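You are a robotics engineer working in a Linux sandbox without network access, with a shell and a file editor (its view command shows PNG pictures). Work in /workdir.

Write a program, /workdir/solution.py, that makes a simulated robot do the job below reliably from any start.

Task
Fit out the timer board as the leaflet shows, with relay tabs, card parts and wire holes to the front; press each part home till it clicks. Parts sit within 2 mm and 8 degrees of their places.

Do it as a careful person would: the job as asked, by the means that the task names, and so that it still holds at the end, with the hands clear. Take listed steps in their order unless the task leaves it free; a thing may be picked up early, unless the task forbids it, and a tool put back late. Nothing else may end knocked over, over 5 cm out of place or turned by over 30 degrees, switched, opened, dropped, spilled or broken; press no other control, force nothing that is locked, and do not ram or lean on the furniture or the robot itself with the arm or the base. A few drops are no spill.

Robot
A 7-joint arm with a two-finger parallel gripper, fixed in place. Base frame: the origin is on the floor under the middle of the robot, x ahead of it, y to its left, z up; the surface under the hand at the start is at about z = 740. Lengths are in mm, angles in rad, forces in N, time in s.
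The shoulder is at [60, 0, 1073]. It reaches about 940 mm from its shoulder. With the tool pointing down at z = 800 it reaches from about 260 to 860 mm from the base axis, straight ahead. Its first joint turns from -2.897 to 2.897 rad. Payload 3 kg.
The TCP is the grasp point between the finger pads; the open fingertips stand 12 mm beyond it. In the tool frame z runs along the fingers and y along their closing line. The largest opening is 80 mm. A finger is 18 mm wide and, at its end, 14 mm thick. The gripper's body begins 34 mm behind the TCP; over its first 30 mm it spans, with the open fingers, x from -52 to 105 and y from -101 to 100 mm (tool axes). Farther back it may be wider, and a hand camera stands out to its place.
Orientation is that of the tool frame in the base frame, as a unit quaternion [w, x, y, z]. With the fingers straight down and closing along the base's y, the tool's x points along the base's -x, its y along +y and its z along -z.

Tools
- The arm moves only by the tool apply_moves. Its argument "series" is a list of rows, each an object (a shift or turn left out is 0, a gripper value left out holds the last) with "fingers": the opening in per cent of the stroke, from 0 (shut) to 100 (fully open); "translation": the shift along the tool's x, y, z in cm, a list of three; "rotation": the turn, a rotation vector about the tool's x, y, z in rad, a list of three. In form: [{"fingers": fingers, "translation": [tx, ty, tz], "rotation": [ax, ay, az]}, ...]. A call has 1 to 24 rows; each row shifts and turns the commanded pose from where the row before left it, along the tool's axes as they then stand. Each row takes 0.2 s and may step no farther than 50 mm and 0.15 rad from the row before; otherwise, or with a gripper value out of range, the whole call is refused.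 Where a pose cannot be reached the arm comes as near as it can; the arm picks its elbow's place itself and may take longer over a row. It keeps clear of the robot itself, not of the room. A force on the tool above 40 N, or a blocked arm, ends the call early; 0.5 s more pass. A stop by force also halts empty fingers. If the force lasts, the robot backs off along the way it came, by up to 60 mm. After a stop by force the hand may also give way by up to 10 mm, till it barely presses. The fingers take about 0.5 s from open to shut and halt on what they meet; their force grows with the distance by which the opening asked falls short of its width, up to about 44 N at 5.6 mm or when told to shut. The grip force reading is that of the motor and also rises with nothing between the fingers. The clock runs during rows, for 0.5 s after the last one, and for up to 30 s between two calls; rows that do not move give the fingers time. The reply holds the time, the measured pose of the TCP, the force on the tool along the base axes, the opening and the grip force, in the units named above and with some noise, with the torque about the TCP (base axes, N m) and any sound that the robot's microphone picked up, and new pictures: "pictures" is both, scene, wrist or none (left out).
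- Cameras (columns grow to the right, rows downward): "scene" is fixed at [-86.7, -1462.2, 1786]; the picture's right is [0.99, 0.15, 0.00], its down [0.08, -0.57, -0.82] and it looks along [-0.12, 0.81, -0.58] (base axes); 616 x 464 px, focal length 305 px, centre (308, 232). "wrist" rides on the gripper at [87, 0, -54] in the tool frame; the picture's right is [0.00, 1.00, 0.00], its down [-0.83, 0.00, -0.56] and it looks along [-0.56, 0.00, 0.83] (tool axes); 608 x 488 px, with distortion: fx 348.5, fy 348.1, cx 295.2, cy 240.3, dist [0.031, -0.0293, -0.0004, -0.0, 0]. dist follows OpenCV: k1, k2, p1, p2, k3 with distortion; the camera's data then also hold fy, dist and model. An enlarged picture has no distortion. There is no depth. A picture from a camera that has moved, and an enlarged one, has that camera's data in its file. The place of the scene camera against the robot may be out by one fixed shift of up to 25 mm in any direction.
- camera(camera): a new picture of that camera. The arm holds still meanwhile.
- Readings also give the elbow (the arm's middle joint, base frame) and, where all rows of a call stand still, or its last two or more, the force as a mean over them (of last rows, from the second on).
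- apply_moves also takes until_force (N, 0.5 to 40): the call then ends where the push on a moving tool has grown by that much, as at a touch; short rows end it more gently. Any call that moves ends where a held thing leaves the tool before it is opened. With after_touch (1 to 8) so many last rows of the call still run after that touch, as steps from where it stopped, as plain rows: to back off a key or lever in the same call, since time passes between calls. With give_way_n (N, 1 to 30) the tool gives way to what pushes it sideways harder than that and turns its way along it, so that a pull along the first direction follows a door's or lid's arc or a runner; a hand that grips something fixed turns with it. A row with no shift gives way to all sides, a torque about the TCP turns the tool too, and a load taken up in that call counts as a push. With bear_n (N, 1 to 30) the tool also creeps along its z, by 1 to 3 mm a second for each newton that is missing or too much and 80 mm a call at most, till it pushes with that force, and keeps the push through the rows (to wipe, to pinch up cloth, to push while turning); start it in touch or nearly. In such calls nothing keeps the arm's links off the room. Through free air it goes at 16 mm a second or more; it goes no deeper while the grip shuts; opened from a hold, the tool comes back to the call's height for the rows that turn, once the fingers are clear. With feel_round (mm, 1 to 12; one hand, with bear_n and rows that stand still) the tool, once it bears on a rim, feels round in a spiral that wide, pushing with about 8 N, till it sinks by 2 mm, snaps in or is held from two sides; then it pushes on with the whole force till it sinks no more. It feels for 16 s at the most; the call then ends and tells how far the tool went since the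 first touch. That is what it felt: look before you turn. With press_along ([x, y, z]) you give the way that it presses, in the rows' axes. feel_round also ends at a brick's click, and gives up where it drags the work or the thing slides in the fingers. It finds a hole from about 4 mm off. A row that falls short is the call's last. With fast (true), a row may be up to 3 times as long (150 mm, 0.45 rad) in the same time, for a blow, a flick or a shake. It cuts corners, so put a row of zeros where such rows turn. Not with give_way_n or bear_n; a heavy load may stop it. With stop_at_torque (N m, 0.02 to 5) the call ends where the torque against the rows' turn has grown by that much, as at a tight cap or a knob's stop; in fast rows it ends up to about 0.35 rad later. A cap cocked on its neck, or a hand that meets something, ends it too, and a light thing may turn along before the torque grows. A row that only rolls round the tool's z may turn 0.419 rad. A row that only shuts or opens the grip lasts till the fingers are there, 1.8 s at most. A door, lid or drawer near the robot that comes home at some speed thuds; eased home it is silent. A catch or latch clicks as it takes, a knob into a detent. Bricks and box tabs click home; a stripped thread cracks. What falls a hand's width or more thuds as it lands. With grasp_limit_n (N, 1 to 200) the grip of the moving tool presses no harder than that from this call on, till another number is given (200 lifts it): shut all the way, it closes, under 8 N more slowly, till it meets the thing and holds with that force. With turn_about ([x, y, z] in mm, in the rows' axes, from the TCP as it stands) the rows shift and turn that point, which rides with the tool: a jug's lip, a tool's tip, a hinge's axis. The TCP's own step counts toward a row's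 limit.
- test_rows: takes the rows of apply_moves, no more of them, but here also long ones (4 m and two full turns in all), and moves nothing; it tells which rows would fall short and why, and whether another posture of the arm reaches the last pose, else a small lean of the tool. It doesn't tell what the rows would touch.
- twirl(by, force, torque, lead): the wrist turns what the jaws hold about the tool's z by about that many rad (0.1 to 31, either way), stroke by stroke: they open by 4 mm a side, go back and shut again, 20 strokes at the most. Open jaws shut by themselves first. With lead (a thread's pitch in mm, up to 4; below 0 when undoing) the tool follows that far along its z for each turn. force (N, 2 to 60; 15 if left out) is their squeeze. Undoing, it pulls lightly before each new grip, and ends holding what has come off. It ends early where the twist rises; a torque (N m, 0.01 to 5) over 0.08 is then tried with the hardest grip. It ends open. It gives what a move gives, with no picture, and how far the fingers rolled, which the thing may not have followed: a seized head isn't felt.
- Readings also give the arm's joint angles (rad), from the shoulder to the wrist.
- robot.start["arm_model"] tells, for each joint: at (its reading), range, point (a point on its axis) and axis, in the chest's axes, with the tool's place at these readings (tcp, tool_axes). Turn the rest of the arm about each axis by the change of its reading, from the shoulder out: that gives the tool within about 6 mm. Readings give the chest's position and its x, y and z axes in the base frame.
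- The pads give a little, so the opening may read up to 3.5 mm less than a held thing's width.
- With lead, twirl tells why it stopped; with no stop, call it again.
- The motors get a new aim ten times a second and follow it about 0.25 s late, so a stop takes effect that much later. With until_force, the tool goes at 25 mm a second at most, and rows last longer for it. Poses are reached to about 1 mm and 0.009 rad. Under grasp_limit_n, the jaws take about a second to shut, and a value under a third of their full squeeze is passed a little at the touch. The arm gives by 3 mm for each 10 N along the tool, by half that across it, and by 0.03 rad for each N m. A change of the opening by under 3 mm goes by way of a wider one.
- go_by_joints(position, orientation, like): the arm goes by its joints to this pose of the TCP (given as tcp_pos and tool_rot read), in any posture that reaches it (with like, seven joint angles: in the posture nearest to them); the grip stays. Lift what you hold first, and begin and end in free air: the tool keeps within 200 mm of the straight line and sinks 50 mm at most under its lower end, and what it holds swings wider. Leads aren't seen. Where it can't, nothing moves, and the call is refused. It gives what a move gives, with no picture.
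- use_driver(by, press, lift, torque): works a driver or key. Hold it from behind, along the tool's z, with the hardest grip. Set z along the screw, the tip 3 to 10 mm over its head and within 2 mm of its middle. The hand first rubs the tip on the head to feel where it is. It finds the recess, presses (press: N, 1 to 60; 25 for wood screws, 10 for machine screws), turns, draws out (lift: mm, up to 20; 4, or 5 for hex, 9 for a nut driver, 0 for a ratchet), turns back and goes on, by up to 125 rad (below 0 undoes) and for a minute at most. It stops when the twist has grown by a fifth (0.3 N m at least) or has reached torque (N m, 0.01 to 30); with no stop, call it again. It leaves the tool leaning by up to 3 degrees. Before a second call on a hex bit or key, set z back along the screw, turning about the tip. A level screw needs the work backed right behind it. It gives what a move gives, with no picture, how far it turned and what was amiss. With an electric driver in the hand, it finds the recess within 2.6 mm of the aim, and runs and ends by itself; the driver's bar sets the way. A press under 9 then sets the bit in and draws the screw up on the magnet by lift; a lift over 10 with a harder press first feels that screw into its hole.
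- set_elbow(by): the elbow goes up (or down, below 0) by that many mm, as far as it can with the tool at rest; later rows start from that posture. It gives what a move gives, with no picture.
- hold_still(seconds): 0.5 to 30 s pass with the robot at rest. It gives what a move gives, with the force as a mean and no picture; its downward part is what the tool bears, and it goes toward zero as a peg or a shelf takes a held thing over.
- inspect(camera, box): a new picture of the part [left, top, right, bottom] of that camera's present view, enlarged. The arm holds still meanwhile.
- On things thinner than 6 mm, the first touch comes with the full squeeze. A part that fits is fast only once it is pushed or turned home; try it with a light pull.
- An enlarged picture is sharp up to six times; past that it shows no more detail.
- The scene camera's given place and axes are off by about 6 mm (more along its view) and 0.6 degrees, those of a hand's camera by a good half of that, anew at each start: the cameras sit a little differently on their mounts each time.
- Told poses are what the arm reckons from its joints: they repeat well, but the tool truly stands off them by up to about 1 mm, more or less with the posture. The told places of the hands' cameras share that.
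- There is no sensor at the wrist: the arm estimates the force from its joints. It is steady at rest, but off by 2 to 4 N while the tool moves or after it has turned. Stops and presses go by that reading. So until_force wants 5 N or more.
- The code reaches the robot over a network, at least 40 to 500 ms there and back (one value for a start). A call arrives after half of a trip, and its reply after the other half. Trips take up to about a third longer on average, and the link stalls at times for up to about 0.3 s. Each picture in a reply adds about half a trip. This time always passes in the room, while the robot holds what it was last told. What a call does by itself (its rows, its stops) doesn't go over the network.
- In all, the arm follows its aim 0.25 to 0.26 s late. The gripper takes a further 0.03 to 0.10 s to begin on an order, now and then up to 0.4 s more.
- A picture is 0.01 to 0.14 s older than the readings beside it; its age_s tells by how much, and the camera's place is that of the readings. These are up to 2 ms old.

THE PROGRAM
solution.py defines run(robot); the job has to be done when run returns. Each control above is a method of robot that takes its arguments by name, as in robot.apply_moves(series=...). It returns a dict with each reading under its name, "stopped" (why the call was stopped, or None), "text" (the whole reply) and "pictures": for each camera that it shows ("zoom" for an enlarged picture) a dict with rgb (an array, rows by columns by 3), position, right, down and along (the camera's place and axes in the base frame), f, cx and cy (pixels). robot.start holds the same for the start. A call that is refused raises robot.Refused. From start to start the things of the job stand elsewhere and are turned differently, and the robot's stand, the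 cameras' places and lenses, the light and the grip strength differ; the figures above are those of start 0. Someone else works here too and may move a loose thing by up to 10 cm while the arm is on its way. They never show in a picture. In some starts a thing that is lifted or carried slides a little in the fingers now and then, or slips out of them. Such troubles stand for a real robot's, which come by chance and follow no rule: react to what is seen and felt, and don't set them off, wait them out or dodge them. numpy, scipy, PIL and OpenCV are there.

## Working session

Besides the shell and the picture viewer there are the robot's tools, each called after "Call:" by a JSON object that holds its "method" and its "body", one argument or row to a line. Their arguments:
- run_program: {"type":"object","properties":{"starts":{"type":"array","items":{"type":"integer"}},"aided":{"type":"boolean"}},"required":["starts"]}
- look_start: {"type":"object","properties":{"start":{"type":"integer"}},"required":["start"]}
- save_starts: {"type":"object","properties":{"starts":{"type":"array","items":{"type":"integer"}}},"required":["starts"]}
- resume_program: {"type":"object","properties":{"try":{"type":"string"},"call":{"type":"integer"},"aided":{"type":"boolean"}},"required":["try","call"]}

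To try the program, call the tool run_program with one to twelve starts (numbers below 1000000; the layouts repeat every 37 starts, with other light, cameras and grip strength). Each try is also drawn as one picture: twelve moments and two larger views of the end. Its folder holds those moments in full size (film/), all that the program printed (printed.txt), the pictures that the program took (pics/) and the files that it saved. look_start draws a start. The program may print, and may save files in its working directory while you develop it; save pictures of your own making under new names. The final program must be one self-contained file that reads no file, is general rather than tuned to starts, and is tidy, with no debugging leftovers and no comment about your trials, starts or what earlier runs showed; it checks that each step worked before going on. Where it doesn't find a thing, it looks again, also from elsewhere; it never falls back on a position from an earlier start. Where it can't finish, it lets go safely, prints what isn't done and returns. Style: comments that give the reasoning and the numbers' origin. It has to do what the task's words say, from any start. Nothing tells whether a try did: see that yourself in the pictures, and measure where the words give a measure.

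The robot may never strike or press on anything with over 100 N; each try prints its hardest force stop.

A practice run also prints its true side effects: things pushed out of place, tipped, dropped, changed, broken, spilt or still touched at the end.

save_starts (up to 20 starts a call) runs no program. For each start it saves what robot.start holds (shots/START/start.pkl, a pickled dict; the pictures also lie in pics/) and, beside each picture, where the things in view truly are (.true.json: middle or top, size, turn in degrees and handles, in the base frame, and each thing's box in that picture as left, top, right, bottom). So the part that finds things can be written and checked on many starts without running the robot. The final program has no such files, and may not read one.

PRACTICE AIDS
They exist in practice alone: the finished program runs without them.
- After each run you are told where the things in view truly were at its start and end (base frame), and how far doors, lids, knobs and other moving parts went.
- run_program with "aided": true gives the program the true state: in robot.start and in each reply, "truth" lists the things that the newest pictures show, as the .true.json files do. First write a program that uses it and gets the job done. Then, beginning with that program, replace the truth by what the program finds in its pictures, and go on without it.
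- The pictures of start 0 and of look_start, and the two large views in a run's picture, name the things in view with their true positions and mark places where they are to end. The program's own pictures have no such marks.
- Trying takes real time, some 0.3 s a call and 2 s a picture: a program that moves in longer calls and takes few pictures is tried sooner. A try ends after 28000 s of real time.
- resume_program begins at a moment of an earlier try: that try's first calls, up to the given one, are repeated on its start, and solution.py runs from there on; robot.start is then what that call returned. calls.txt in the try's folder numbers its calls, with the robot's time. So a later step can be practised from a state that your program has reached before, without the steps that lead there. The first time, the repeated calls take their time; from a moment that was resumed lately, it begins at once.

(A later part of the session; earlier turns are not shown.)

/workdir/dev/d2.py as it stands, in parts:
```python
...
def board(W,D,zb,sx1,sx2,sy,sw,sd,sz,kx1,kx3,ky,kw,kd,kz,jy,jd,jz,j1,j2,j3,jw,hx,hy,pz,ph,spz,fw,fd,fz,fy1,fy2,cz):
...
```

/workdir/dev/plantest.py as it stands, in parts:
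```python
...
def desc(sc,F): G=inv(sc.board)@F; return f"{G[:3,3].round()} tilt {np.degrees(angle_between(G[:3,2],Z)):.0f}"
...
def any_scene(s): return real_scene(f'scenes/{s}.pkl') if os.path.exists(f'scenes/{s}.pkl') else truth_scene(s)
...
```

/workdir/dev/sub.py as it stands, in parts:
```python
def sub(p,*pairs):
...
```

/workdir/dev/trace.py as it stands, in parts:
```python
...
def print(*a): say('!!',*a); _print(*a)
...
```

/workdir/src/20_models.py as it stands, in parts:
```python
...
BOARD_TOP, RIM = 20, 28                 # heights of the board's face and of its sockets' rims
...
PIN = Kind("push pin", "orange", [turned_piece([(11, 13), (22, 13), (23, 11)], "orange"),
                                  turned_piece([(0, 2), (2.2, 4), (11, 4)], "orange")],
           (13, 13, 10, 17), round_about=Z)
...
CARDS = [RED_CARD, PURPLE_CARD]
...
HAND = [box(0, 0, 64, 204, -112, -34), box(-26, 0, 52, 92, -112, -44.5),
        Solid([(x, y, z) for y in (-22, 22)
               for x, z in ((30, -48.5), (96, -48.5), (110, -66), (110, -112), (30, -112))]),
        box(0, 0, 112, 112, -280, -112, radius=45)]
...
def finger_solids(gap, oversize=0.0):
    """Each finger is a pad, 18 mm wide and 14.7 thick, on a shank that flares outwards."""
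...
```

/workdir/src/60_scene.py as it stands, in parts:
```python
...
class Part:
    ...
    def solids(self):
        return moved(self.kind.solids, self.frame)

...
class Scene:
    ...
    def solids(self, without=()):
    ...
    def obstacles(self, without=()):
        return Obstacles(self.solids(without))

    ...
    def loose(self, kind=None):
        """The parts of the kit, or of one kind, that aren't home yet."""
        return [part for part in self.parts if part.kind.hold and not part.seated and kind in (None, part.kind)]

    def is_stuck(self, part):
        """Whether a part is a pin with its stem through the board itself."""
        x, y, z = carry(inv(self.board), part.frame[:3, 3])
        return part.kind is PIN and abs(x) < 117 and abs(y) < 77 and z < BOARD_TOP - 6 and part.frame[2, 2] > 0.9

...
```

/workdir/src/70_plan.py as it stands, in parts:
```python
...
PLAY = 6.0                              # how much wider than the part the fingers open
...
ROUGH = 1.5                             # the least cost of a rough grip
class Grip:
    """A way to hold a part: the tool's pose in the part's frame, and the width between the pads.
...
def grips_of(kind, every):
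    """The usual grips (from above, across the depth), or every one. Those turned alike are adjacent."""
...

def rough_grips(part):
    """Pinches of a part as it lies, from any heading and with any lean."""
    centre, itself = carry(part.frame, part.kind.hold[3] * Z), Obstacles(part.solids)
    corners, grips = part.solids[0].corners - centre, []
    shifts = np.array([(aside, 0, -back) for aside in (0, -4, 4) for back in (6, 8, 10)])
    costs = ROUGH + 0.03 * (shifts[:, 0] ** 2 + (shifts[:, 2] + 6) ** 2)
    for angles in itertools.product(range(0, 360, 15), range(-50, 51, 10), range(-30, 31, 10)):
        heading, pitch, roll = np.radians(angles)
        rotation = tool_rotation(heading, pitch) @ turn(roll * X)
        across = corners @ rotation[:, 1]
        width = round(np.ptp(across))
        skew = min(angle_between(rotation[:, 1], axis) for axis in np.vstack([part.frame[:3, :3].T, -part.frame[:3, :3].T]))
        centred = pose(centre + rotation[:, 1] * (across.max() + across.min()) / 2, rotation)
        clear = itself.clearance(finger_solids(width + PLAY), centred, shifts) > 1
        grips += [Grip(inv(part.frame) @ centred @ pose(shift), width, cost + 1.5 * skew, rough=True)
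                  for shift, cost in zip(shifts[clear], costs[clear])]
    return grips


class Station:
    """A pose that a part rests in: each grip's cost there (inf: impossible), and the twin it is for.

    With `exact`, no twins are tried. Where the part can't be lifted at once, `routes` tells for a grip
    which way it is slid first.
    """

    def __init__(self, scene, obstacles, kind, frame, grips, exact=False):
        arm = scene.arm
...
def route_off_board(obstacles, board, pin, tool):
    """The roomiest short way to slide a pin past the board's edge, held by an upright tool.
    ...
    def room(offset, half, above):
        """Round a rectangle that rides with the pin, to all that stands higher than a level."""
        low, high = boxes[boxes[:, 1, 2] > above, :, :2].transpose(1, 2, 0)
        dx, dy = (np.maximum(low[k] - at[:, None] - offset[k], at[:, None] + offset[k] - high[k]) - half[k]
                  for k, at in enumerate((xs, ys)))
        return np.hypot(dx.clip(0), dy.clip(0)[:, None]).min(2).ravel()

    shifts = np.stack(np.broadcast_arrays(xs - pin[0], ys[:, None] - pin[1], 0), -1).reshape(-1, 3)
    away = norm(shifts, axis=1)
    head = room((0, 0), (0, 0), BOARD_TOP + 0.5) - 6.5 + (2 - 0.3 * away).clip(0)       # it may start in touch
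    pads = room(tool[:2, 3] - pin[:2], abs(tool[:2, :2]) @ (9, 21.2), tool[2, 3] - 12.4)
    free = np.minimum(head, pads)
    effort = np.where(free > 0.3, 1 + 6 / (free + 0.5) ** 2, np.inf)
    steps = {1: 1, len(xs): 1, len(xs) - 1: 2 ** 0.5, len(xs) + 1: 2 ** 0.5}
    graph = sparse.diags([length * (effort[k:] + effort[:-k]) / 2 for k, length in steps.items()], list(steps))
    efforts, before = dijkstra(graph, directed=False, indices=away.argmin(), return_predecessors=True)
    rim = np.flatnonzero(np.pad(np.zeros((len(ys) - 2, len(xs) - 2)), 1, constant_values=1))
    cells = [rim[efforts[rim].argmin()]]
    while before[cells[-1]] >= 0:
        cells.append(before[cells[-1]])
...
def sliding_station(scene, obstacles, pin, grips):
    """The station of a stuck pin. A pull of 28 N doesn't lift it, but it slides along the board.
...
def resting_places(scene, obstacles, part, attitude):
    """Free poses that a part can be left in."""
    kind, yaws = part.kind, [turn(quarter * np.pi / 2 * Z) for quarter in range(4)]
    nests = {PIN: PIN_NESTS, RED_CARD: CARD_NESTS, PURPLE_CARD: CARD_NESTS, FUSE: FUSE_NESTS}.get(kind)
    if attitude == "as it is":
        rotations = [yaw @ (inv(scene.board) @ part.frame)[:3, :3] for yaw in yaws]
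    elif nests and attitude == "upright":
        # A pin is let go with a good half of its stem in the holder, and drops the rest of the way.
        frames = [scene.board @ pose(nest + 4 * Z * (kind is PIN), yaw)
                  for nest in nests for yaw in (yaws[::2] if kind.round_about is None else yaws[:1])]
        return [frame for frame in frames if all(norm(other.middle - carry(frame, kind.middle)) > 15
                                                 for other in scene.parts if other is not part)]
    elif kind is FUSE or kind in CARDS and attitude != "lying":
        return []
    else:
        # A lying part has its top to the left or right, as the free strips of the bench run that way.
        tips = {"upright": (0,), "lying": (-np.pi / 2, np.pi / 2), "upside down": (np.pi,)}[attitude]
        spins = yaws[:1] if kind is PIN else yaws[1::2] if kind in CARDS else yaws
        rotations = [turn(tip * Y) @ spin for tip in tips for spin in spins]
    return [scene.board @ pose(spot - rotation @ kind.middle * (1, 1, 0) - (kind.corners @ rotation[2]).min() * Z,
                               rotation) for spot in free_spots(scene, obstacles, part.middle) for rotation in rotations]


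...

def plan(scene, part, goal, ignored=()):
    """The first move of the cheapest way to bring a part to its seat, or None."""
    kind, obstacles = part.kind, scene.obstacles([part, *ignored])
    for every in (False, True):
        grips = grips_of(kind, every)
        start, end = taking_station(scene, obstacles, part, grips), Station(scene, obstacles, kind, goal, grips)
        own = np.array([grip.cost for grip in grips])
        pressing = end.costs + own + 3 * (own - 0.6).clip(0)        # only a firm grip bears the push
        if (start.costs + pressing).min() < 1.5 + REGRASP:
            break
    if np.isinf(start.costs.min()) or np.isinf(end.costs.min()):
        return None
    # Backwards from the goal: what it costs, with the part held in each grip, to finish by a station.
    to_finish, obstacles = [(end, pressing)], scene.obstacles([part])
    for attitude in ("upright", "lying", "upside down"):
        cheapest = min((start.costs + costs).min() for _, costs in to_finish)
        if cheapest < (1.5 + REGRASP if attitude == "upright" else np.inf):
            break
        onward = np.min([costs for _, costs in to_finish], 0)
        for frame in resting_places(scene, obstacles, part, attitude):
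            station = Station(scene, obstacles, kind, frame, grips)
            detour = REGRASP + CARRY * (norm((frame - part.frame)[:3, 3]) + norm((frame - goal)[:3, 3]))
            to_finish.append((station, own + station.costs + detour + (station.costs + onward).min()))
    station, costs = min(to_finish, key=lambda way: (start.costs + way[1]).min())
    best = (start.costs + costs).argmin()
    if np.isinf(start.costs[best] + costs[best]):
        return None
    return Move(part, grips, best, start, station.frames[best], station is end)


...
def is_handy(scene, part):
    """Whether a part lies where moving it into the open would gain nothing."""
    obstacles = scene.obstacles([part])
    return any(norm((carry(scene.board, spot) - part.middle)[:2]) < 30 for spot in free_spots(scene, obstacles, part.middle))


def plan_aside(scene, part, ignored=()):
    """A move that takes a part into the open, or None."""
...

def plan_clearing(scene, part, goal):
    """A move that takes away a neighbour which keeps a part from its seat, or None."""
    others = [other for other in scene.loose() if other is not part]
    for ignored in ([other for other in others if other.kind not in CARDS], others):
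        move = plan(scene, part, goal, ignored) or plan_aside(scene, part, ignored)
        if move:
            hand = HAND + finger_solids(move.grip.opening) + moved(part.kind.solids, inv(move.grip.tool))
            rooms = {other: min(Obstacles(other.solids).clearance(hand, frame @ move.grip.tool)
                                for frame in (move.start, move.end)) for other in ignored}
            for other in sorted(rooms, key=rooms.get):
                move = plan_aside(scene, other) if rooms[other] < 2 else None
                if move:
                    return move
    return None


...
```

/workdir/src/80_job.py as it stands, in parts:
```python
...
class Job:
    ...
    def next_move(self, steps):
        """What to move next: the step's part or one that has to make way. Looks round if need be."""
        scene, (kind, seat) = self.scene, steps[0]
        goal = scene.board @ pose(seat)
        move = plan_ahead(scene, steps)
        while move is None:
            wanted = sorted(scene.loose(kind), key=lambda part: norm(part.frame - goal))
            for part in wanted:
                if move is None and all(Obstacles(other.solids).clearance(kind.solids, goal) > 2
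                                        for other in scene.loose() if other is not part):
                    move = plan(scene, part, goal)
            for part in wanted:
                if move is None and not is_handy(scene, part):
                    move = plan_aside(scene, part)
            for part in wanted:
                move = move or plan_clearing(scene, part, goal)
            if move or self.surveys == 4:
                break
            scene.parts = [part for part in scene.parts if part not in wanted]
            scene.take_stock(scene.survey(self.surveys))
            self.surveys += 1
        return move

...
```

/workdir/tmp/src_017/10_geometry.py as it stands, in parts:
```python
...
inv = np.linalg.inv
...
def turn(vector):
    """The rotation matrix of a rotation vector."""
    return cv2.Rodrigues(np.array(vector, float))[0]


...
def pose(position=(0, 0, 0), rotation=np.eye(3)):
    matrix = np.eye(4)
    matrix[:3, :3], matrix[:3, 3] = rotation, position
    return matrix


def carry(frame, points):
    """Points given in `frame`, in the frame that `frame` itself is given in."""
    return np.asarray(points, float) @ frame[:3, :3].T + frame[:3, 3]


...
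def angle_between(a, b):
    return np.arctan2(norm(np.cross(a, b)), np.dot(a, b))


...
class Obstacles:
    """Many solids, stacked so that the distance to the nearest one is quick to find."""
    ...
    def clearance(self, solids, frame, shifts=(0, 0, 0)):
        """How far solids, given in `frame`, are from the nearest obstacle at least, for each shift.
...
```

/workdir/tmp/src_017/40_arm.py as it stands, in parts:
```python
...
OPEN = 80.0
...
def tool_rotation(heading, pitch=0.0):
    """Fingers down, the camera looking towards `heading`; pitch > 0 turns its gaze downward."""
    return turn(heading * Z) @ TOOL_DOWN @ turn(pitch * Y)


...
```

```bash
cd /workdir && T=900 ./py dev/plantest.py 18 34 2>&1 | tail -40; diff <(cat tmp/src_017/70_plan.py) src/70_plan.py | head -220
```

```text
18 [push pin] red display card [-235.   -3.    5.] tilt 4 -> [-331.   -5.    0.] tilt 4  own 0.0 leans 4 4 [ 0.  0. 48.] 9s
18  push pin [-184.  -30.   12.] tilt 90 -> [-265. -134.    7.] tilt 90 ROUGH own 3.6 leans 0 0 [10.   3.1 19.5] 3s
18  push pin [-265. -134.    7.] tilt 90 -> [ 292. -145.    6.] tilt 90  own 0.4 leans 0 0 [-9.5  0.  17. ] 8s
18  push pin [ 292. -145.    6.] tilt 90 -> [-257.  -65.   11.] tilt 0  own 1.1 leans 30 60 [ 9.8  0.  24. ] 5s
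18 total 36
34 [heat sink] medium terminal block [-62.  98.   1.] tilt 1 -> [  65. -125.   -0.] tilt 1 ROUGH own 2.3 leans 10 10 [ 0.6 -1.4 23.4] 11s
34 [heat sink] short terminal block [-157.  108.    0.] tilt 1 -> [-255. -145.   -0.] tilt 0  own 0.0 leans 15 15 [-0.  -1.6 21.3] 5s
34 push pin ['[ 15. -34.   8.] tilt 0'] FAIL 4
34 total 24
10c10,11
< SHALLOW = 2.0                           # a grip that costs more has only some 2 mm of the part
---
> CARRY = 0.001                           # the cost of each mm that it is carried on a detour
> ROUGH = 1.5                             # the least cost of a rough grip
16c17,18
<     In a `rough` grip the pads meet no faces squarely, so the part may turn as they close.
---
>     In a `rough` grip the pads meet no faces squarely, so the part may turn as they close. A shallow
>     one is tried `deeper` (mm) than planned: the fingertips then rest on whatever is below.
19,20c21,22
<     def __init__(self, tool, width, cost=0.0, rough=False):
<         self.tool, self.width, self.cost, self.rough = tool, width, cost, rough
---
>     def __init__(self, tool, width, cost=0.0, rough=False, deeper=0.0):
>         self.tool, self.width, self.cost, self.rough, self.deeper = tool, width, cost, rough, deeper
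43c45
<         grips += [Grip(centred @ pose(shift), width, cost)
---
>         grips += [Grip(centred @ pose(shift), width, cost, deeper=2 * (cost > 2))
44a47,59
>     return grips + (skimming_grips(kind) if every and kind in CARDS else [])
> 
> 
> def skimming_grips(card):
>     """Pinches of the side edges of a card that lies flat, with the fingertips down at its lower face."""
>     grips = []
>     for quarter, side, pitch in itertools.product((1, 3), (-1, 1), (30, 45, 60, 90)):
>         rotation = tool_rotation(quarter * np.pi / 2, np.radians(side * pitch))
>         down = np.sign(rotation[1, 2]) * Y
>         lowest = rotation @ (9 * np.sign(round(rotation[:, 0] @ down, 2)), 0, 12)
>         grips += [Grip(pose(height * Z + depth * down - lowest, rotation), card.hold[0],
>                        2 + 0.02 * abs(height - 28) - 0.2 * depth, deeper=3 - depth)
>                   for height in (20, 28, 36, 44) for depth in (0.3, -0.5, -1.3)]
49c64
<     """Pinches of a part as it lies, from any heading, with the pads upright."""
---
>     """Pinches of a part as it lies, from any heading and with any lean."""
51,53c66,71
<     corners, grips = carry(part.frame, part.kind.corners) - centre, []
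<     for heading, pitch in itertools.product(np.radians(range(0, 360, 15)), np.radians(range(-50, 51, 10))):
<         rotation = tool_rotation(heading, pitch)
---
>     corners, grips = part.solids[0].corners - centre, []
>     shifts = np.array([(aside, 0, -back) for aside in (0, -4, 4) for back in (6, 8, 10)])
>     costs = ROUGH + 0.03 * (shifts[:, 0] ** 2 + (shifts[:, 2] + 6) ** 2)
>     for angles in itertools.product(range(0, 360, 15), range(-50, 51, 10), range(-30, 31, 10)):
>         heading, pitch, roll = np.radians(angles)
>         rotation = tool_rotation(heading, pitch) @ turn(roll * X)
55,59c73,78
<         width, skew = min(round(np.ptp(across)), OPEN - PLAY), np.arccos(abs(rotation[:, 1] @ part.frame[:3, :3]).max() - 1e-9)
<         for back in (6, 9):
<             tool = pose(centre + rotation @ (0, (across.max() + across.min()) / 2, -back), rotation)
<             if itself.clearance(HAND + finger_solids(width + PLAY), tool) > 1:
<                 grips.append(Grip(inv(part.frame) @ tool, width, 2 * skew + 0.1 * (back - 6), rough=True))
---
>         width = round(np.ptp(across))
>         skew = min(angle_between(rotation[:, 1], axis) for axis in np.vstack([part.frame[:3, :3].T, -part.frame[:3, :3].T]))
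>         centred = pose(centre + rotation[:, 1] * (across.max() + across.min()) / 2, rotation)
>         clear = itself.clearance(finger_solids(width + PLAY), centred, shifts) > 1
>         grips += [Grip(inv(part.frame) @ centred @ pose(shift), width, cost + 1.5 * skew, rough=True)
>                   for shift, cost in zip(shifts[clear], costs[clear])]
66c85,86
<     Where the part can't be lifted at once, `routes` tells for a grip which way it is slid first.
---
>     With `exact`, no twins are tried. Where the part can't be lifted at once, `routes` tells for a grip
>     which way it is slid first.
69c89
<     def __init__(self, scene, obstacles, kind, frame, grips, twins=None):
---
>     def __init__(self, scene, obstacles, kind, frame, grips, exact=False):
79c99
<             for twin in kind.twins if twins is None else twins:
---
>             for twin in [np.eye(4)] if base.rough or exact else kind.twins:
137c157,158
<     station, ways = Station(scene, obstacles, PIN, pin.frame, grips, twins=[]), []
---
>     station, ways = Station(scene, obstacles, PIN, pin.frame, grips, exact=True), []
>     station.costs[:] = np.inf
142c163
<         costs = Station(scene, obstacles, PIN, frame, [grips[number] for number in upright], [np.eye(4)]).costs
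---
>         costs = Station(scene, obstacles, PIN, frame, [grips[number] for number in upright], exact=True).costs
165,168c186,189
< def free_spots(scene, obstacles, count):
<     """The roomiest spots of the bench within easy reach, well apart."""
<     grid = np.array([(x, y, 0) for x in range(BENCH_LEFT + 55, BENCH_RIGHT - 54, 10)
<                      for y in range(BENCH_FRONT + 50, 70, 10)], float)
---
> def free_spots(scene, obstacles, near):
>     """Free spots of the bench in easy reach: two off its edges and near a point, then the two roomiest."""
>     grid = np.array([(x, y, 0) for x in range(BENCH_LEFT + 55, BENCH_RIGHT - 54, 5)
>                      for y in range(BENCH_FRONT + 55, 70, 5)], float)
172,176c193,200
<     merit = np.where(room > 30, room.clip(0, 60) - 0.1 * (abs(norm(spots[:, :2], axis=1) - 600) - 100).clip(0), 0)
<     chosen = []
<     while len(chosen) < count and merit.max() > 0:
<         chosen.append(grid[merit.argmax()])
<         merit[norm(spots - spots[merit.argmax()], axis=1) < 110] = 0
---
>     inland = np.min([grid[:, 0] - BENCH_LEFT, BENCH_RIGHT - grid[:, 0], grid[:, 1] - BENCH_FRONT], 0)
>     handy = room.clip(0, 50) + 0.6 * inland.clip(0, 80) - 0.03 * norm(spots - near, axis=1)
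>     roomy = room.clip(0, 60) + 0.05 * abs(grid[:, 0]) - 0.1 * grid[:, 1]
>     far, free, chosen = 0.1 * (abs(norm(spots[:, :2], axis=1) - 600) - 100).clip(0), room > 30, []
>     for merit in (handy, handy, roomy, roomy):
>         if free.any():
>             chosen.append(grid[np.where(free, merit - far, -np.inf).argmax()])
>             free &= norm(grid - chosen[-1], axis=1) > 90
192c216
<     elif nests and kind is not PIN:
---
>     elif kind is FUSE or kind in CARDS and attitude != "lying":
197c221,222
<         rotations = [turn(tip * Y) @ yaw for tip in tips for yaw in (yaws[:1] if kind is PIN else yaws)]
---
>         spins = yaws[:1] if kind is PIN else yaws[1::2] if kind in CARDS else yaws
>         rotations = [turn(tip * Y) @ spin for tip in tips for spin in spins]
199c224
<                                rotation) for spot in free_spots(scene, obstacles, 2) for rotation in rotations]
---
>                                rotation) for spot in free_spots(scene, obstacles, part.middle) for rotation in rotations]
231c256,257
<             to_finish.append((station, own + station.costs + REGRASP + (station.costs + onward).min()))
---
>             detour = REGRASP + CARRY * (norm((frame - part.frame)[:3, 3]) + norm((frame - goal)[:3, 3]))
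>             to_finish.append((station, own + station.costs + detour + (station.costs + onward).min()))
239c265
< def cheapest_rest(scene, part, grips, start_costs=0):
---
> def cheapest_rest(scene, part, grips, costs):
242,248c268,278
<     for attitude in ("as it is",) if rough else ("upright", "lying", "upside down"):
<         stations = [Station(scene, obstacles, part.kind, frame, grips, [np.eye(4)] if rough else None)
<                     for frame in resting_places(scene, obstacles, part, attitude)]
<         costs = np.array([station.costs + start_costs for station in stations])
<         if np.isfinite(costs).any():
<             station, number = np.unravel_index(costs.argmin(), costs.shape)
<             return number, stations[station].frames[number]
---
>     numbers = np.sort(np.argsort(costs)[:min(np.isfinite(costs).sum(), 300)])
>     for attitude in ("as it is",) if rough else ("upright", "as it is", "lying", "upside down"):
>         ways = []
>         for frame in resting_places(scene, obstacles, part, attitude):
>             away = norm((frame - part.frame)[:3, 3])
>             if away > 30 or part is scene.held:
>                 station = Station(scene, obstacles, part.kind, frame, [grips[number] for number in numbers])
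>                 total = station.costs + costs[numbers] + CARRY * (1 + 3 * rough) * away
>                 ways.append((total.min(), numbers[total.argmin()], station.frames[total.argmin()]))
>         if ways and min(ways, key=first)[0] < np.inf:
>             return min(ways, key=first)[1:]
252,253c282,300
< def plan_aside(scene, part, rough=False):
<     """A move that takes a part into the open, or None."""
---
> def ways_to_take(scene, obstacles, part):
>     """Sets of grips for a part where it is, ever more costly to try: each with its station and costs."""
>     for stage in range(2 if scene.is_stuck(part) else 3):
>         grips = rough_grips(part) if stage == 2 else grips_of(part.kind, stage == 1)
>         station = taking_station(scene, obstacles, part, grips)
>         yield grips, station, station.costs + [grip.cost for grip in grips]
> 
> 
> def taking_cost(scene, obstacles, part):
>     least = np.inf
>     for _, _, costs in ways_to_take(scene, obstacles, part):
>         least = min(least, costs.min(initial=np.inf))
>         if least < 2:
>             break
>     return least
> 
> 
> def is_handy(scene, part):
>     """Whether a part lies where moving it into the open would gain nothing."""
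255,264c302,314
<     if rough and not scene.is_stuck(part):
<         grips = rough_grips(part)
<         start = Station(scene, obstacles, part.kind, part.frame, grips, [np.eye(4)])
<     else:
<         grips = grips_of(part.kind, True)
<         start = taking_station(scene, obstacles, part, grips)
<     if np.isinf(start.costs.min()):
<         return None
<     number, end = cheapest_rest(scene, part, grips, start.costs + [grip.cost for grip in grips])
<     return None if end is None else Move(part, grips, number, start, end)
---
>     return any(norm((carry(scene.board, spot) - part.middle)[:2]) < 30 for spot in free_spots(scene, obstacles, part.middle))
> 
> 
> def plan_aside(scene, part, ignored=()):
>     """A move that takes a part into the open, or None."""
>     best = (np.inf, None)
>     for grips, start, costs in ways_to_take(scene, scene.obstacles([part, *ignored]), part):
>         number, end = cheapest_rest(scene, part, grips, costs) if costs.min(initial=np.inf) < best[0] else (None, None)
>         if end is not None:
>             best = min(best, (costs[number], Move(part, grips, number, start, end)), key=first)
>         if best[0] < 2:
>             break
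>     return best[1]
270,287c320,330
<     move = plan(scene, part, goal, others)
<     if move is None:
<         return None
<     hand = HAND + finger_solids(move.grip.opening) + moved(part.kind.solids, inv(move.grip.tool))
<     rooms = {other: min(Obstacles(other.solids).clearance(hand, frame @ move.grip.tool)
<                         for frame in (move.start, move.end)) for other in others}
<     moves = (plan_aside(scene, other, rough) for rough in (False, True)
<              for other in sorted(rooms, key=rooms.get) if rooms[other] < 2)
<     return next(filter(None, moves), None)
< 
< 
< def taking_cost(scene, obstacles, part):
<     for every in (False, True):
<         grips = grips_of(part.kind, every)
<         cost = (taking_station(scene, obstacles, part, grips).costs + [grip.cost for grip in grips]).min()
<         if cost < 2:
<             break
<     return cost
---
>     for ignored in ([other for other in others if other.kind not in CARDS], others):
```

```bash
cd /workdir && grep -n "MOVE\|!!\|slid" runs/018_start34/trace.txt | cut -c1-220 | head -30; cat > /tmp/t1.py <<'E'
exec(open('dev/plantest.py').read().split("if __name__")[0])
sc=any_scene(34)
for p in sc.parts: print(p.kind.name,desc(sc,p.frame))
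pin=[p for p in sc.parts if sc.is_stuck(p)]
for p in pin:
    for ev in (False,True):
        g=grips_of(PIN,ev); st=sliding_station(sc,sc.obstacles([p]),p,g); print(desc(sc,p.frame),ev,st.costs.min(),len(st.routes))
E
./py /tmp/t1.py
```

```text
16:[71] MOVE short terminal block own 0.0 to [-335.  -100.    -0.4] yaw -0 tilt 0 w 15.24 [-0.  -1.6 21.3] pick h 83 lean 15 put h 90 lean 15 cpu 8
20:[94] MOVE heat sink own 0.0 final w 36 [ 0.  0. 20.] pick h 51 lean 0 put h -180 lean 0 cpu 2
24:[112] MOVE push pin own 0.4 final w 13 [ 0.   0.  26.5] pick h -97 lean 0 put h 0 lean 0 cpu 2
29:[141] MOVE push pin own 3.5 SLIDE to [-135.   -31.1   41. ] to [-213.   -65.1   11.2] yaw 15 tilt 0 w 13 [-5.   0.  32.5] pick h 0 lean 0 put h 15 lean 0 cpu 8
30:[159]   slid False [ -6.6 -30.1  40.6]
32:[165] !! push pin: it didn't come up with the hand
33:[165] MOVE push pin own 2.7 SLIDE to [-129.   -31.8   41. ] to [-213.   -65.1   11.2] yaw 15 tilt 0 w 13 [ 0.   0.  32.5] pick h -180 lean 0 put h 15 lean 0 cpu 6
34:[230]   slid True [-132.8  -32.6   41.1]
39:[245] MOVE push pin own 0.4 final w 13 [ 0.   0.  26.5] pick h 93 lean 1 put h -180 lean 0 cpu 1
43:[266] MOVE red display card own 0.0 final w 1.6 [ 0.  0. 48.] pick h 180 lean 4 put h -180 lean 0 cpu 1
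47:[282] MOVE purple logic card own 0.0 final w 1.6 [ 0.  0. 48.] pick h 180 lean 3 put h -180 lean 0 cpu 1
51:[304] MOVE fuse own 0.0 final w 9.8 [ 0.   0.  11.2] pick h -0 lean 0 put h -180 lean 0 cpu 1
55:[324] MOVE fuse own 0.1 final w 9.8 [ 0.   0.  13.2] pick h 0 lean 15 put h 0 lean 0 cpu 1
59:[344] MOVE blue relay own 0.0 final w 28 [ 0.  0. 35.] pick h 6 lean 1 put h 0 lean 0 cpu 1
63:[364] MOVE yellow relay own 0.0 final w 28 [ 0.  0. 35.] pick h 110 lean 1 put h 0 lean 0 cpu 1
67:[385] MOVE blue relay own 0.0 final w 28 [ 0.  0. 35.] pick h 14 lean 1 put h 0 lean 0 cpu 1
71:[408] MOVE short terminal block own 0.1 final w 13 [ 0.   0.  23.5] pick h 180 lean 1 put h -180 lean 0 cpu 1
88:[536] NO MOVE
89:[536] !! GAVE UP the medium terminal block couldn't be found, taken or pressed home
90:[536] MOVE long terminal block own 0.1 final w 13 [ 0.   0.  23.5] pick h 138 lean 1 put h -180 lean 0 cpu 0
94:[552] !! All parts are fitted.
red display card [-235.   -3.    6.] tilt 4
push pin [  -5. -120.    0.] tilt 0
push pin [ 15. -34.   8.] tilt 0
medium terminal block [-62.  98.   1.] tilt 1
short terminal block [-157.  108.    0.] tilt 1
blue relay [-51. -99.   1.] tilt 1
blue relay [-137. -131.    0.] tilt 1
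purple logic card [-235.   47.    5.] tilt 3
yellow relay [  12. -159.    0.] tilt 1
long terminal block [ 189. -168.    0.] tilt 1
dish with a ball [346. -34.   1.] tilt 3
fuse [232.  12.  11.] tilt 0
fuse [232.  50.  11.] tilt 0
heat sink [ 119. -158.    0.] tilt 0
[ 15. -34.   8.] tilt 0 False inf 0
[ 15. -34.   8.] tilt 0 True inf 0
```

```bash
cd /workdir && cat > /tmp/t1.py <<'E'
exec(open('dev/plantest.py').read().split("if __name__")[0])
sc=any_scene(34); scene=sc
pin=[p for p in sc.parts if sc.is_stuck(p)][0]
grips=grips_of(PIN,True); obstacles=sc.obstacles([pin])
upright = [number for number, grip in enumerate(grips) if grip.tool[2, 2] < -0.999]
spot = carry(inv(scene.board), pin.frame[:3, 3]); print(spot,len(upright))
for quarter in range(4):
    frame = scene.board @ pose(spot, turn(quarter * np.pi / 2 * Z))
    costs = Station(scene, obstacles, PIN, frame, [grips[number] for number in upright], exact=True).costs
    for c,n in zip(costs,upright):
        if c<np.inf:
            tool=frame@grips[n].tool
            e,sh=route_off_board(obstacles, scene.board, spot, inv(scene.board) @ tool)
            sh2=sh@scene.board[:3,:3].T
            print(quarter,grips[n].tool[:3,3],round(c,1),round(e),sh[-1],obstacles.clearance(HAND, tool, sh2 @ tool[:3, :3]).min().round(1),obstacles.clearance(finger_solids(13), tool, sh2 @ tool[:3, :3]).min().round(1))
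E
./py /tmp/t1.py; grep -n "examine orange" runs/018_start34/trace.txt
```

```text
[ 15.328 -33.737   8.5  ] 63
2:[18] examine orange [0.9] push pin [  -4.9 -120.     0.1] yaw -112 tilt 0
3:[22] examine orange [0.97] push pin [ 15.3 -33.7   8.5] yaw -0 tilt 0
28:[141] examine orange [0.9] push pin [ 15.  -33.1   8.5] yaw -0 tilt 0
31:[165] examine orange [0.97] push pin [  8.  -31.8   8.5] yaw -0 tilt 0
38:[245] examine orange [0.99] push pin [-218.7  -67.    18.2] yaw 78 tilt 1
75:[439] examine orange [] NOTHING at [74.9 50.8 22. ]
85:[521] examine orange [] NOTHING at [83.1 50.6 22. ]
86:[526] examine orange [] NOTHING at [-15.6  65.8  22. ]Traceback (most recent call last):
  File "/tmp/t1.py", line 15, in <module>
    print(quarter,grips[n].tool[:3,3],round(c,1),round(e),sh[-1],obstacles.clearance(HAND, tool, sh2 @ tool[:3, :3]).min().round(1),obstacles.clearance(finger_solids(13), tool, sh2 @ tool[:3, :3]).min().round(1))
                                                 ~~~~~^^^
OverflowError: cannot convert float infinity to integer
```

```bash
cd /workdir && ls -d runs/*_start18; for d in runs/*_start18; do echo $d; grep -h "MOVE push\|!!\|examine orange" $d/trace.txt 2>/dev/null| cut -c1-200 | head -12; done; ./py dev/why.py 18:pin
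```

```text
runs/007_start18
runs/009_start18
runs/010_start18
runs/011_start18
runs/012_start18
runs/016_start18
runs/007_start18
runs/009_start18
runs/010_start18
[17] examine orange [np.float64(0.96)] push pin [-184.   -29.7   11.5] yaw 1 tilt 90
[21] examine orange [np.float64(0.97)] push pin [-245.1  -40.8    5.3] yaw -165 tilt 1
[106] MOVE push pin cost 0.8 final w 13 [ 0.  0. 27.] pick h 75 lean 1 put h 0 lean 0 cpu 2
[130] !! push pin: no way to take it was found
[137] examine orange [np.float64(0.97)] push pin [-184.   -29.8   11.6] yaw 1 tilt 89
[157] !! push pin: no way to take it was found
[165] examine orange [np.float64(0.96)] push pin [-183.5  -30.1   11.9] yaw -179 tilt 90
[175] !! push pin: no way to take it was found
[182] examine orange [np.float64(0.96)] push pin [-183.8  -29.6   11.4] yaw 1 tilt 89
[208] !! push pin: no way to take it was found
[215] examine orange [np.float64(0.92)] push pin [-183.9  -29.7   11.7] yaw 1 tilt 89
[225] !! push pin: no way to take it was found
runs/011_start18
[17] examine orange [0.95] push pin [-184.   -29.7   11.6] yaw 1 tilt 90
[21] examine orange [0.98] push pin [-244.9  -40.9    5.3] yaw -104 tilt 1
[95] MOVE push pin own 1.4 to [-361.5 -150.     6.5] yaw 117 tilt 90 w 13 [ 9.5  0.  10.3] pick h 1 lean 10 put h -180 lean 10 cpu 6
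[121] examine orange [0.96] push pin [-362.  -149.9    7. ] yaw 180 tilt 90
[121] MOVE push pin own 0.4 final w 13 [ 0.   0.  26.5] pick h 76 lean 1 put h 0 lean 0 cpu 0
[142] MOVE push pin own 1.1 to [-257.   -72.5   11. ] yaw 180 tilt 0 w 13 [ 9.8  0.  24. ] pick h 180 lean 30 put h -180 lean 60 cpu 5
[164] !! push pin: it met something as it was set down
[172] !! push pin: it met something as it was set down
[180] examine orange [0.95] push pin [-367.  -151.9    6.8] yaw 2 tilt 90
[180] MOVE push pin own 1.1 to [-257.   -72.5   11. ] yaw 180 tilt 0 w 13 [ 9.8  0.  24. ] pick h -178 lean 30 put h -180 lean 60 cpu 5
[198] !! push pin: it met something as it was set down
[203] !! push pin: it met something as it was set down
runs/012_start18
[17] examine orange [0.94] push pin [-183.9  -30.    11.8] yaw -179 tilt 90
[21] examine orange [0.9] push pin [-244.6  -40.9    5.3] yaw 64 tilt 1
[89] MOVE push pin own 0.4 final w 13 [ 0.   0.  26.5] pick h 94 lean 1 put h 0 lean 0 cpu 2
[115] examine orange [0.93] push pin [-184.   -29.7   11.5] yaw 1 tilt 89
[122] examine orange [0.94] push pin [-183.7  -30.    11.5] yaw 1 tilt 90
[129] examine orange [0.93] push pin [-184.   -29.8   11.6] yaw 1 tilt 89
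[146] examine orange [0.88] push pin [-183.9  -30.    11.8] yaw 1 tilt 89
[151] examine orange [] NOTHING at [82.8 48.2 22. ]
[151] !! GAVE UP the push pin couldn't be found, taken or pressed home
[363] !! All parts are fitted.
runs/016_start18
[17] examine orange [0.95] push pin [-183.9  -30.    11.8] yaw -179 tilt 90
[21] examine orange [0.89] push pin [-244.6  -40.8    5.6] yaw 155 tilt 1
[76] !! heat sink: it isn't where it was
[94] MOVE push pin own 0.4 final w 13 [ 0.   0.  26.5] pick h 95 lean 1 put h 0 lean 0 cpu 2
[115] MOVE push pin own 0.3 ROUGH to [-338.5 -149.8    6.6] yaw -179 tilt 90 w 23 [ 8.8 -1.6 11.5] pick h 90 lean 10 put h 90 lean 10 cpu 6
[136] examine orange [0.92] push pin [-338.6 -149.1    6.2] yaw -179 tilt 90
[136] MOVE push pin own 1.3 to [-257.   -65.1   11.2] yaw 75 tilt 0 w 13 [-9.6  0.  24.6] pick h -179 lean 50 put h 75 lean 40 cpu 5
[162] examine orange [0.98] push pin [-257.1  -65.2    7.3] yaw -169 tilt 1
[162] MOVE push pin own 0.4 final w 13 [ 0.   0.  26.5] pick h -79 lean 1 put h -180 lean 0 cpu 0
[185] !! All parts are fitted.
18 push pin [-184.  -30.   12.] tilt 90 yaw -179 r 628 in leaflet [-127. -169.   12.] leaflet [-59. 132.] -3 near [('red display card', array([-235.,   -7.])), ('push pin', array([-245.,  -41.]))]
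     w 13 head 1 lean 25 z [-0.42 -0.01 -0.91] fing -0.4 body 8.2 forearm 154
     w 13 head 1 lean 20 z [-0.34 -0.01 -0.94] fing -0.4 body 6.4 forearm 158
     w 13 head -179 lean 20 z [-0.34 -0.01 -0.94] fing -0.4 body 5.7 forearm 158
     w 13 head -179 lean 5 z [-0.08 -0.   -1.  ] fing -0.4 body 1.2 forearm 170
18 push pin [-245.  -41.    6.] tilt 1 yaw 155 r 619 in leaflet [-176. -182.   17.] leaflet [-59. 132.] -3 near [('red display card', array([-235.,   -7.])), ('push pin', array([-195.,  -30.]))]
     w 13 head 95 lean 21 z [-0.02  0.35 -0.94] fing 10.3 body 22.7 forearm 151
     w 13 head -85 lean 21 z [-0.02  0.35 -0.94] fing 10.3 body 22.7 forearm 151
     w 13 head 95 lean 16 z [-0.01  0.27 -0.96] fing 10.3 body 17.3 forearm 162
     w 13 head -85 lean 16 z [-0.01  0.27 -0.96] fing 10.3 body 17.3 forearm 162
```

```bash
cd /workdir && cat dev/moves.py | head -30; ./py dev/moves.py 2>&1 | tail -50 | cut -c1-200
```

```text
import re,glob,numpy as np
for f in sorted(glob.glob('runs/01[1-9]_*/trace.txt')+glob.glob('runs/0[2-9]*/trace.txt')):
    L=open(f).read().split('\n')
    for i,l in enumerate(L):
        if "isn't where" in l:
            name=l.split('!! ')[1].split(':')[0]
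            ex=[(j,m) for j,x in enumerate(L) for m in [re.search(r'examine .*\] '+name+r' \[(.*?)\] (.*)',x)] if m]
            aft=[m for j,m in ex if j>=i-1][:1]
            if not aft: print(f,name,'?'); continue
            p=np.array(aft[0][1].split(),float)
            bef=[m for j,m in ex if j<i-1]
            b=min(bef,key=lambda m:np.linalg.norm(np.array(m[1].split(),float)-p)); q=np.array(b[1].split(),float)
            print(f[5:-10],name,q,b[2],'->',p,aft[0][2],'d',round(np.linalg.norm(p-q)))
012_start21 yellow relay [ 111.5 -161.4    0.3] yaw -27 tilt 1 -> [ 199.  -145.7   -0.4] yaw -29 tilt 0 d 89
012_start4 heat sink [340.3  82.7   0. ] yaw 56 tilt 0 -> [3.255e+02 1.786e+02 2.000e-01] yaw 59 tilt 0 d 97
012_start4 push pin [76.7  8.8  9.2] yaw 174 tilt 1 -> [79.4  5.9  9.7] yaw -52 tilt 12 d 4
012_start4 push pin [79.4  5.9  9.7] yaw -52 tilt 12 -> [79.3  4.2 10.1] yaw 124 tilt 12 d 2
012_start4 push pin [76.4  7.6  9.1] yaw 178 tilt 2 -> [75.8  6.8  8.4] yaw 174 tilt 2 d 1
012_start4 push pin [76.4  7.6  9.1] yaw 178 tilt 2 -> [76.7  7.8  8.8] yaw 176 tilt 2 d 0
012_start4 push pin [75.8  6.8  8.4] yaw 174 tilt 2 -> [75.8  6.3  8.2] yaw 175 tilt 0 d 1
012_start4 push pin [74.7  5.4  8.4] yaw 177 tilt 0 -> [74.5  5.1  8.5] yaw 175 tilt 2 d 0
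runs/012_start4/trace.txt fuse ?
012_start5 heat sink [  87.2 -121.2    0.3] yaw -149 tilt 0 -> [ 8.710e+01 -1.215e+02  1.000e-01] yaw -149 tilt 0 d 0
016_start1 heat sink [ 131.8 -139.4   -0.3] yaw 95 tilt 0 -> [ 104.5 -132.3    0.4] yaw 93 tilt 0 d 28
016_start18 heat sink [ 1.275e+02 -1.485e+02 -1.000e-01] yaw 79 tilt 0 -> [  81.6 -137.8   -0.2] yaw 80 tilt 0 d 47
runs/017_start10/trace.txt heat sink ?
017_start22 medium terminal block [ 2.670e+02 -1.561e+02  2.000e-01] yaw 77 tilt 1 -> [ 346.  -165.7   -0.7] yaw 78 tilt 1 d 80
018_start24 push pin [-226.8  140.2    0.4] yaw 57 tilt 1 -> [-140.7  117.7    7.1] yaw 120 tilt 90 d 89
runs/018_start27/trace.txt blue relay ?
018_start28 heat sink [ 113.3 -142.5    0.3] yaw -145 tilt 0 -> [ 163.5 -165.3    0.2] yaw 53 tilt 0 d 55
018_start30 short terminal block [137.  123.9   0.4] yaw 78 tilt 1 -> [1.763e+02 1.918e+02 1.000e-01] yaw 79 tilt 1 d 78
018_start32 blue relay [-1.434e+02 -1.634e+02 -1.000e-01] yaw -143 tilt 0 -> [-197.8 -135.7    0.2] yaw -137 tilt 2 d 61
```

```bash
cd /workdir && ls runs/018_start24; grep -n "MOVE\|!!\|examine orange" runs/018_start24/trace.txt | cut -c1-200 | head -24
```

```text
calls.txt
film
film.png
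hands.pkl
log.pkl
pics
printed.txt
scene.pkl
solution.py
trace.txt
2:[19] examine orange [0.97] push pin [-240.9  -44.1    5.4] yaw -165 tilt 0
3:[23] examine orange [0.91] push pin [-226.8  140.2    0.4] yaw 57 tilt 1
16:[70] MOVE heat sink own 0.0 final w 36 [ 0.  0. 20.] pick h 72 lean 0 put h -180 lean 0 cpu 4
18:[79] !! heat sink: the arm stopped on its way (stopped in row 8: the held thing left the tool; the commanded pose is now the measured one)
20:[87] MOVE heat sink own 0.0 final w 36 [ 0.  0. 20.] pick h 74 lean 0 put h 0 lean 0 cpu 4
24:[106] MOVE push pin own 0.4 final w 13 [ 1.3  0.  26.5] pick h -94 lean 15 put h -180 lean 15 cpu 5
25:[113] examine orange [] NOTHING at [-226.5  140.1   11.9]
26:[113] !! push pin: it isn't where it was
27:[113] MOVE push pin own 0.4 final w 13 [ 0.   0.  26.5] pick h -105 lean 0 put h 0 lean 0 cpu 0
31:[139] examine orange [0.91] push pin [-140.7  117.7    7.1] yaw 120 tilt 90
32:[139] MOVE purple logic card own 0.0 to [-235.    46.5    5.4] yaw -0 tilt 0 w 56 [ 0.  0. 48.] pick h 90 lean 3 put h 90 lean 0 cpu 12
36:[163] MOVE purple logic card own 0.0 to [-235.    46.5    5.4] yaw -0 tilt 0 w 1.6 [ 0.  0. 48.] pick h 180 lean 0 put h -180 lean 0 cpu 10
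40:[185] MOVE purple logic card own 0.0 to [-235.    46.5    5.4] yaw -0 tilt 0 w 56 [ 0.  0. 48.] pick h -90 lean 2 put h -90 lean 0 cpu 10
43:[205] !! push pin: it met something as it was set down
45:[212] !! purple logic card: it met something as it was set down
47:[227] examine orange [0.89] push pin [-140.3  117.8    7.6] yaw 120 tilt 92
48:[234] examine orange [0.94] push pin [-140.7  117.9    7.3] yaw -60 tilt 90
49:[241] examine orange [0.82] push pin [-141.2  117.8    7.3] yaw -61 tilt 92
50:[245] examine orange [] NOTHING at [84.3 48.9 22. ]
51:[245] NO MOVE
52:[245] !! GAVE UP the push pin couldn't be found, taken or pressed home
53:[245] MOVE red display card own 0.0 final w 1.6 [ 0.  0. 48.] pick h 180 lean 4 put h -180 lean 0 cpu 0
62:[308] NO MOVE
63:[308] !! GAVE UP the purple logic card couldn't be found, taken or pressed home
```

```bash
cd /workdir && cat > /tmp/e.py <<'E'
exec(open('/workdir/dev/sub.py').read())
sub('70_plan.py',
(("def rough_grips(part):","class Station:"),'''def rough_grips(part):
    """Pinches of a part as it lies, from any heading and with any lean: of its body, else of all of it."""
    centre, itself = carry(part.frame, part.kind.hold[3] * Z), Obstacles(part.solids)
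    axes, grips = np.vstack([part.frame[:3, :3].T, -part.frame[:3, :3].T]), []
    shifts = np.array([(aside, 0, -back) for aside in (0, -4, 4) for back in (6, 8, 10)])
    costs = ROUGH + 0.03 * (shifts[:, 0] ** 2 + (shifts[:, 2] + 6) ** 2)
    for angles in itertools.product(range(0, 360, 15), range(-50, 51, 10), range(-30, 31, 10)):
        heading, pitch, roll = np.radians(angles)
        rotation = tool_rotation(heading, pitch) @ turn(roll * X)
        skew = min(angle_between(rotation[:, 1], axis) for axis in axes)
        for corners in (itself.solids[0].corners, itself.corners):
            across = (corners - centre) @ rotation[:, 1]
            width = round(np.ptp(across))
            centred = pose(centre + rotation[:, 1] * (across.max() + across.min()) / 2, rotation)
            clear = itself.clearance(finger_solids(width + PLAY), centred, shifts) > 1
            if clear.any() and width + PLAY <= OPEN:
                grips += [Grip(inv(part.frame) @ centred @ pose(shift), width, cost + 1.5 * skew, rough=True)
                          for shift, cost in zip(shifts[clear], costs[clear])]
                break
    return grips


'''),
('''    head = room((0, 0), (0, 0), BOARD_TOP + 0.5) - 6.5 + (2 - 0.3 * away).clip(0)       # it may start in touch
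''','''    head = room((0, 0), (0, 0), BOARD_TOP + 0.5) - 6.5
    head += (max(1 - head[away.argmin()], 2) - 0.3 * away).clip(0)      # it may start in touch
'''),
('''    if attitude == "as it is":
        rotations = [yaw @ (inv(scene.board) @ part.frame)[:3, :3] for yaw in yaws]
''','''    if attitude == "as it is":
        if kind in CARDS and abs(part.frame[2, 1]) < 0.9 or kind is PIN and part.frame[2, 2] > 0.5:
            return []                   # on an edge or a tip, it would fall over
        rotations = [yaw @ (inv(scene.board) @ part.frame)[:3, :3] for yaw in yaws]
'''),
('''    kind, obstacles = part.kind, scene.obstacles([part, *ignored])
    for every in (False, True):
''','''    kind, obstacles = part.kind, scene.obstacles([part, *ignored])
    if not seat_is_free(scene, part, goal, ignored):
        return None
    for every in (False, True):
'''),
('''def plan(scene, part, goal, ignored=()):''','''def seat_is_free(scene, part, goal, ignored=()):
    """Whether the loose parts leave room at a seat for a part and for the fingers that bring it."""
    others = [other for other in scene.loose() if other is not part and other not in ignored]
    station = Station(scene, scene.obstacles([part, *ignored]), part.kind, goal, grips_of(part.kind, False))
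    return station.costs.min() < np.inf and all(
        Obstacles(other.solids).clearance(part.kind.solids, goal) > 2 for other in others)


def plan(scene, part, goal, ignored=()):'''),
("    if np.isinf(start.costs.min()) or np.isinf(end.costs.min()):\n        return None\n    # Back","    if np.isinf(start.costs.min()):\n        return None\n    # Back"),
('''def plan_clearing(scene, part, goal):''','''def plan_fetching(scene, part, goal):
    """A move that brings a part to where it is easier to take, if that is what keeps it from its seat."""
    return plan_aside(scene, part) if seat_is_free(scene, part, goal) and not is_handy(scene, part) else None


def plan_clearing(scene, part, goal):'''),
)
sub('80_job.py',
(('''            for part in wanted:
                if move is None and all(''','''            if move or self.surveys == 4:'''),'''            for planner, part in itertools.product((plan, plan_fetching, plan_clearing), wanted):
                move = move or planner(scene, part, goal)
'''))
E
./py /tmp/e.py && ./build && T=1500 ./py dev/plantest.py 18 34 2>&1 | tail -40
```

```text
18  push pin [-184.  -30.   12.] tilt 90 -> [-335.  -41.    7.] tilt 90 ROUGH own 2.0 leans 10 10 [ 9.8 -1.8 11.5] 6s
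18  push pin [-335.  -41.    7.] tilt 90 -> [-346. -125.    6.] tilt 90  own 1.1 leans 25 25 [11.4  0.  13. ] 7s
18  push pin [-346. -125.    6.] tilt 90 -> [-257.  -65.   11.] tilt 0  own 1.1 leans 30 60 [ 9.8  0.  24. ] 5s
18 total 27
34 [heat sink] medium terminal block [-62.  98.   1.] tilt 1 -> [  65. -125.   -0.] tilt 1 ROUGH own 2.3 leans 10 10 [ 0.6 -1.4 23.4] 11s
34 [heat sink] short terminal block [-157.  108.    0.] tilt 1 -> [-255. -145.   -0.] tilt 0  own 0.0 leans 15 15 [-0.  -1.6 21.3] 6s
src/70_plan.py:145: RuntimeWarning: divide by zero encountered in divide
  effort = np.where(free > 0.3, 1 + 6 / (free + 0.5) ** 2, np.inf)
34  push pin [ 15. -34.   8.] tilt 0 -> [-213.  -65.   11.] tilt 0 SLIDE 146 [-135.  -32.   41.] own 3.5 leans 0 0 [-5.   0.  32.5] 5s
34 total 26
```

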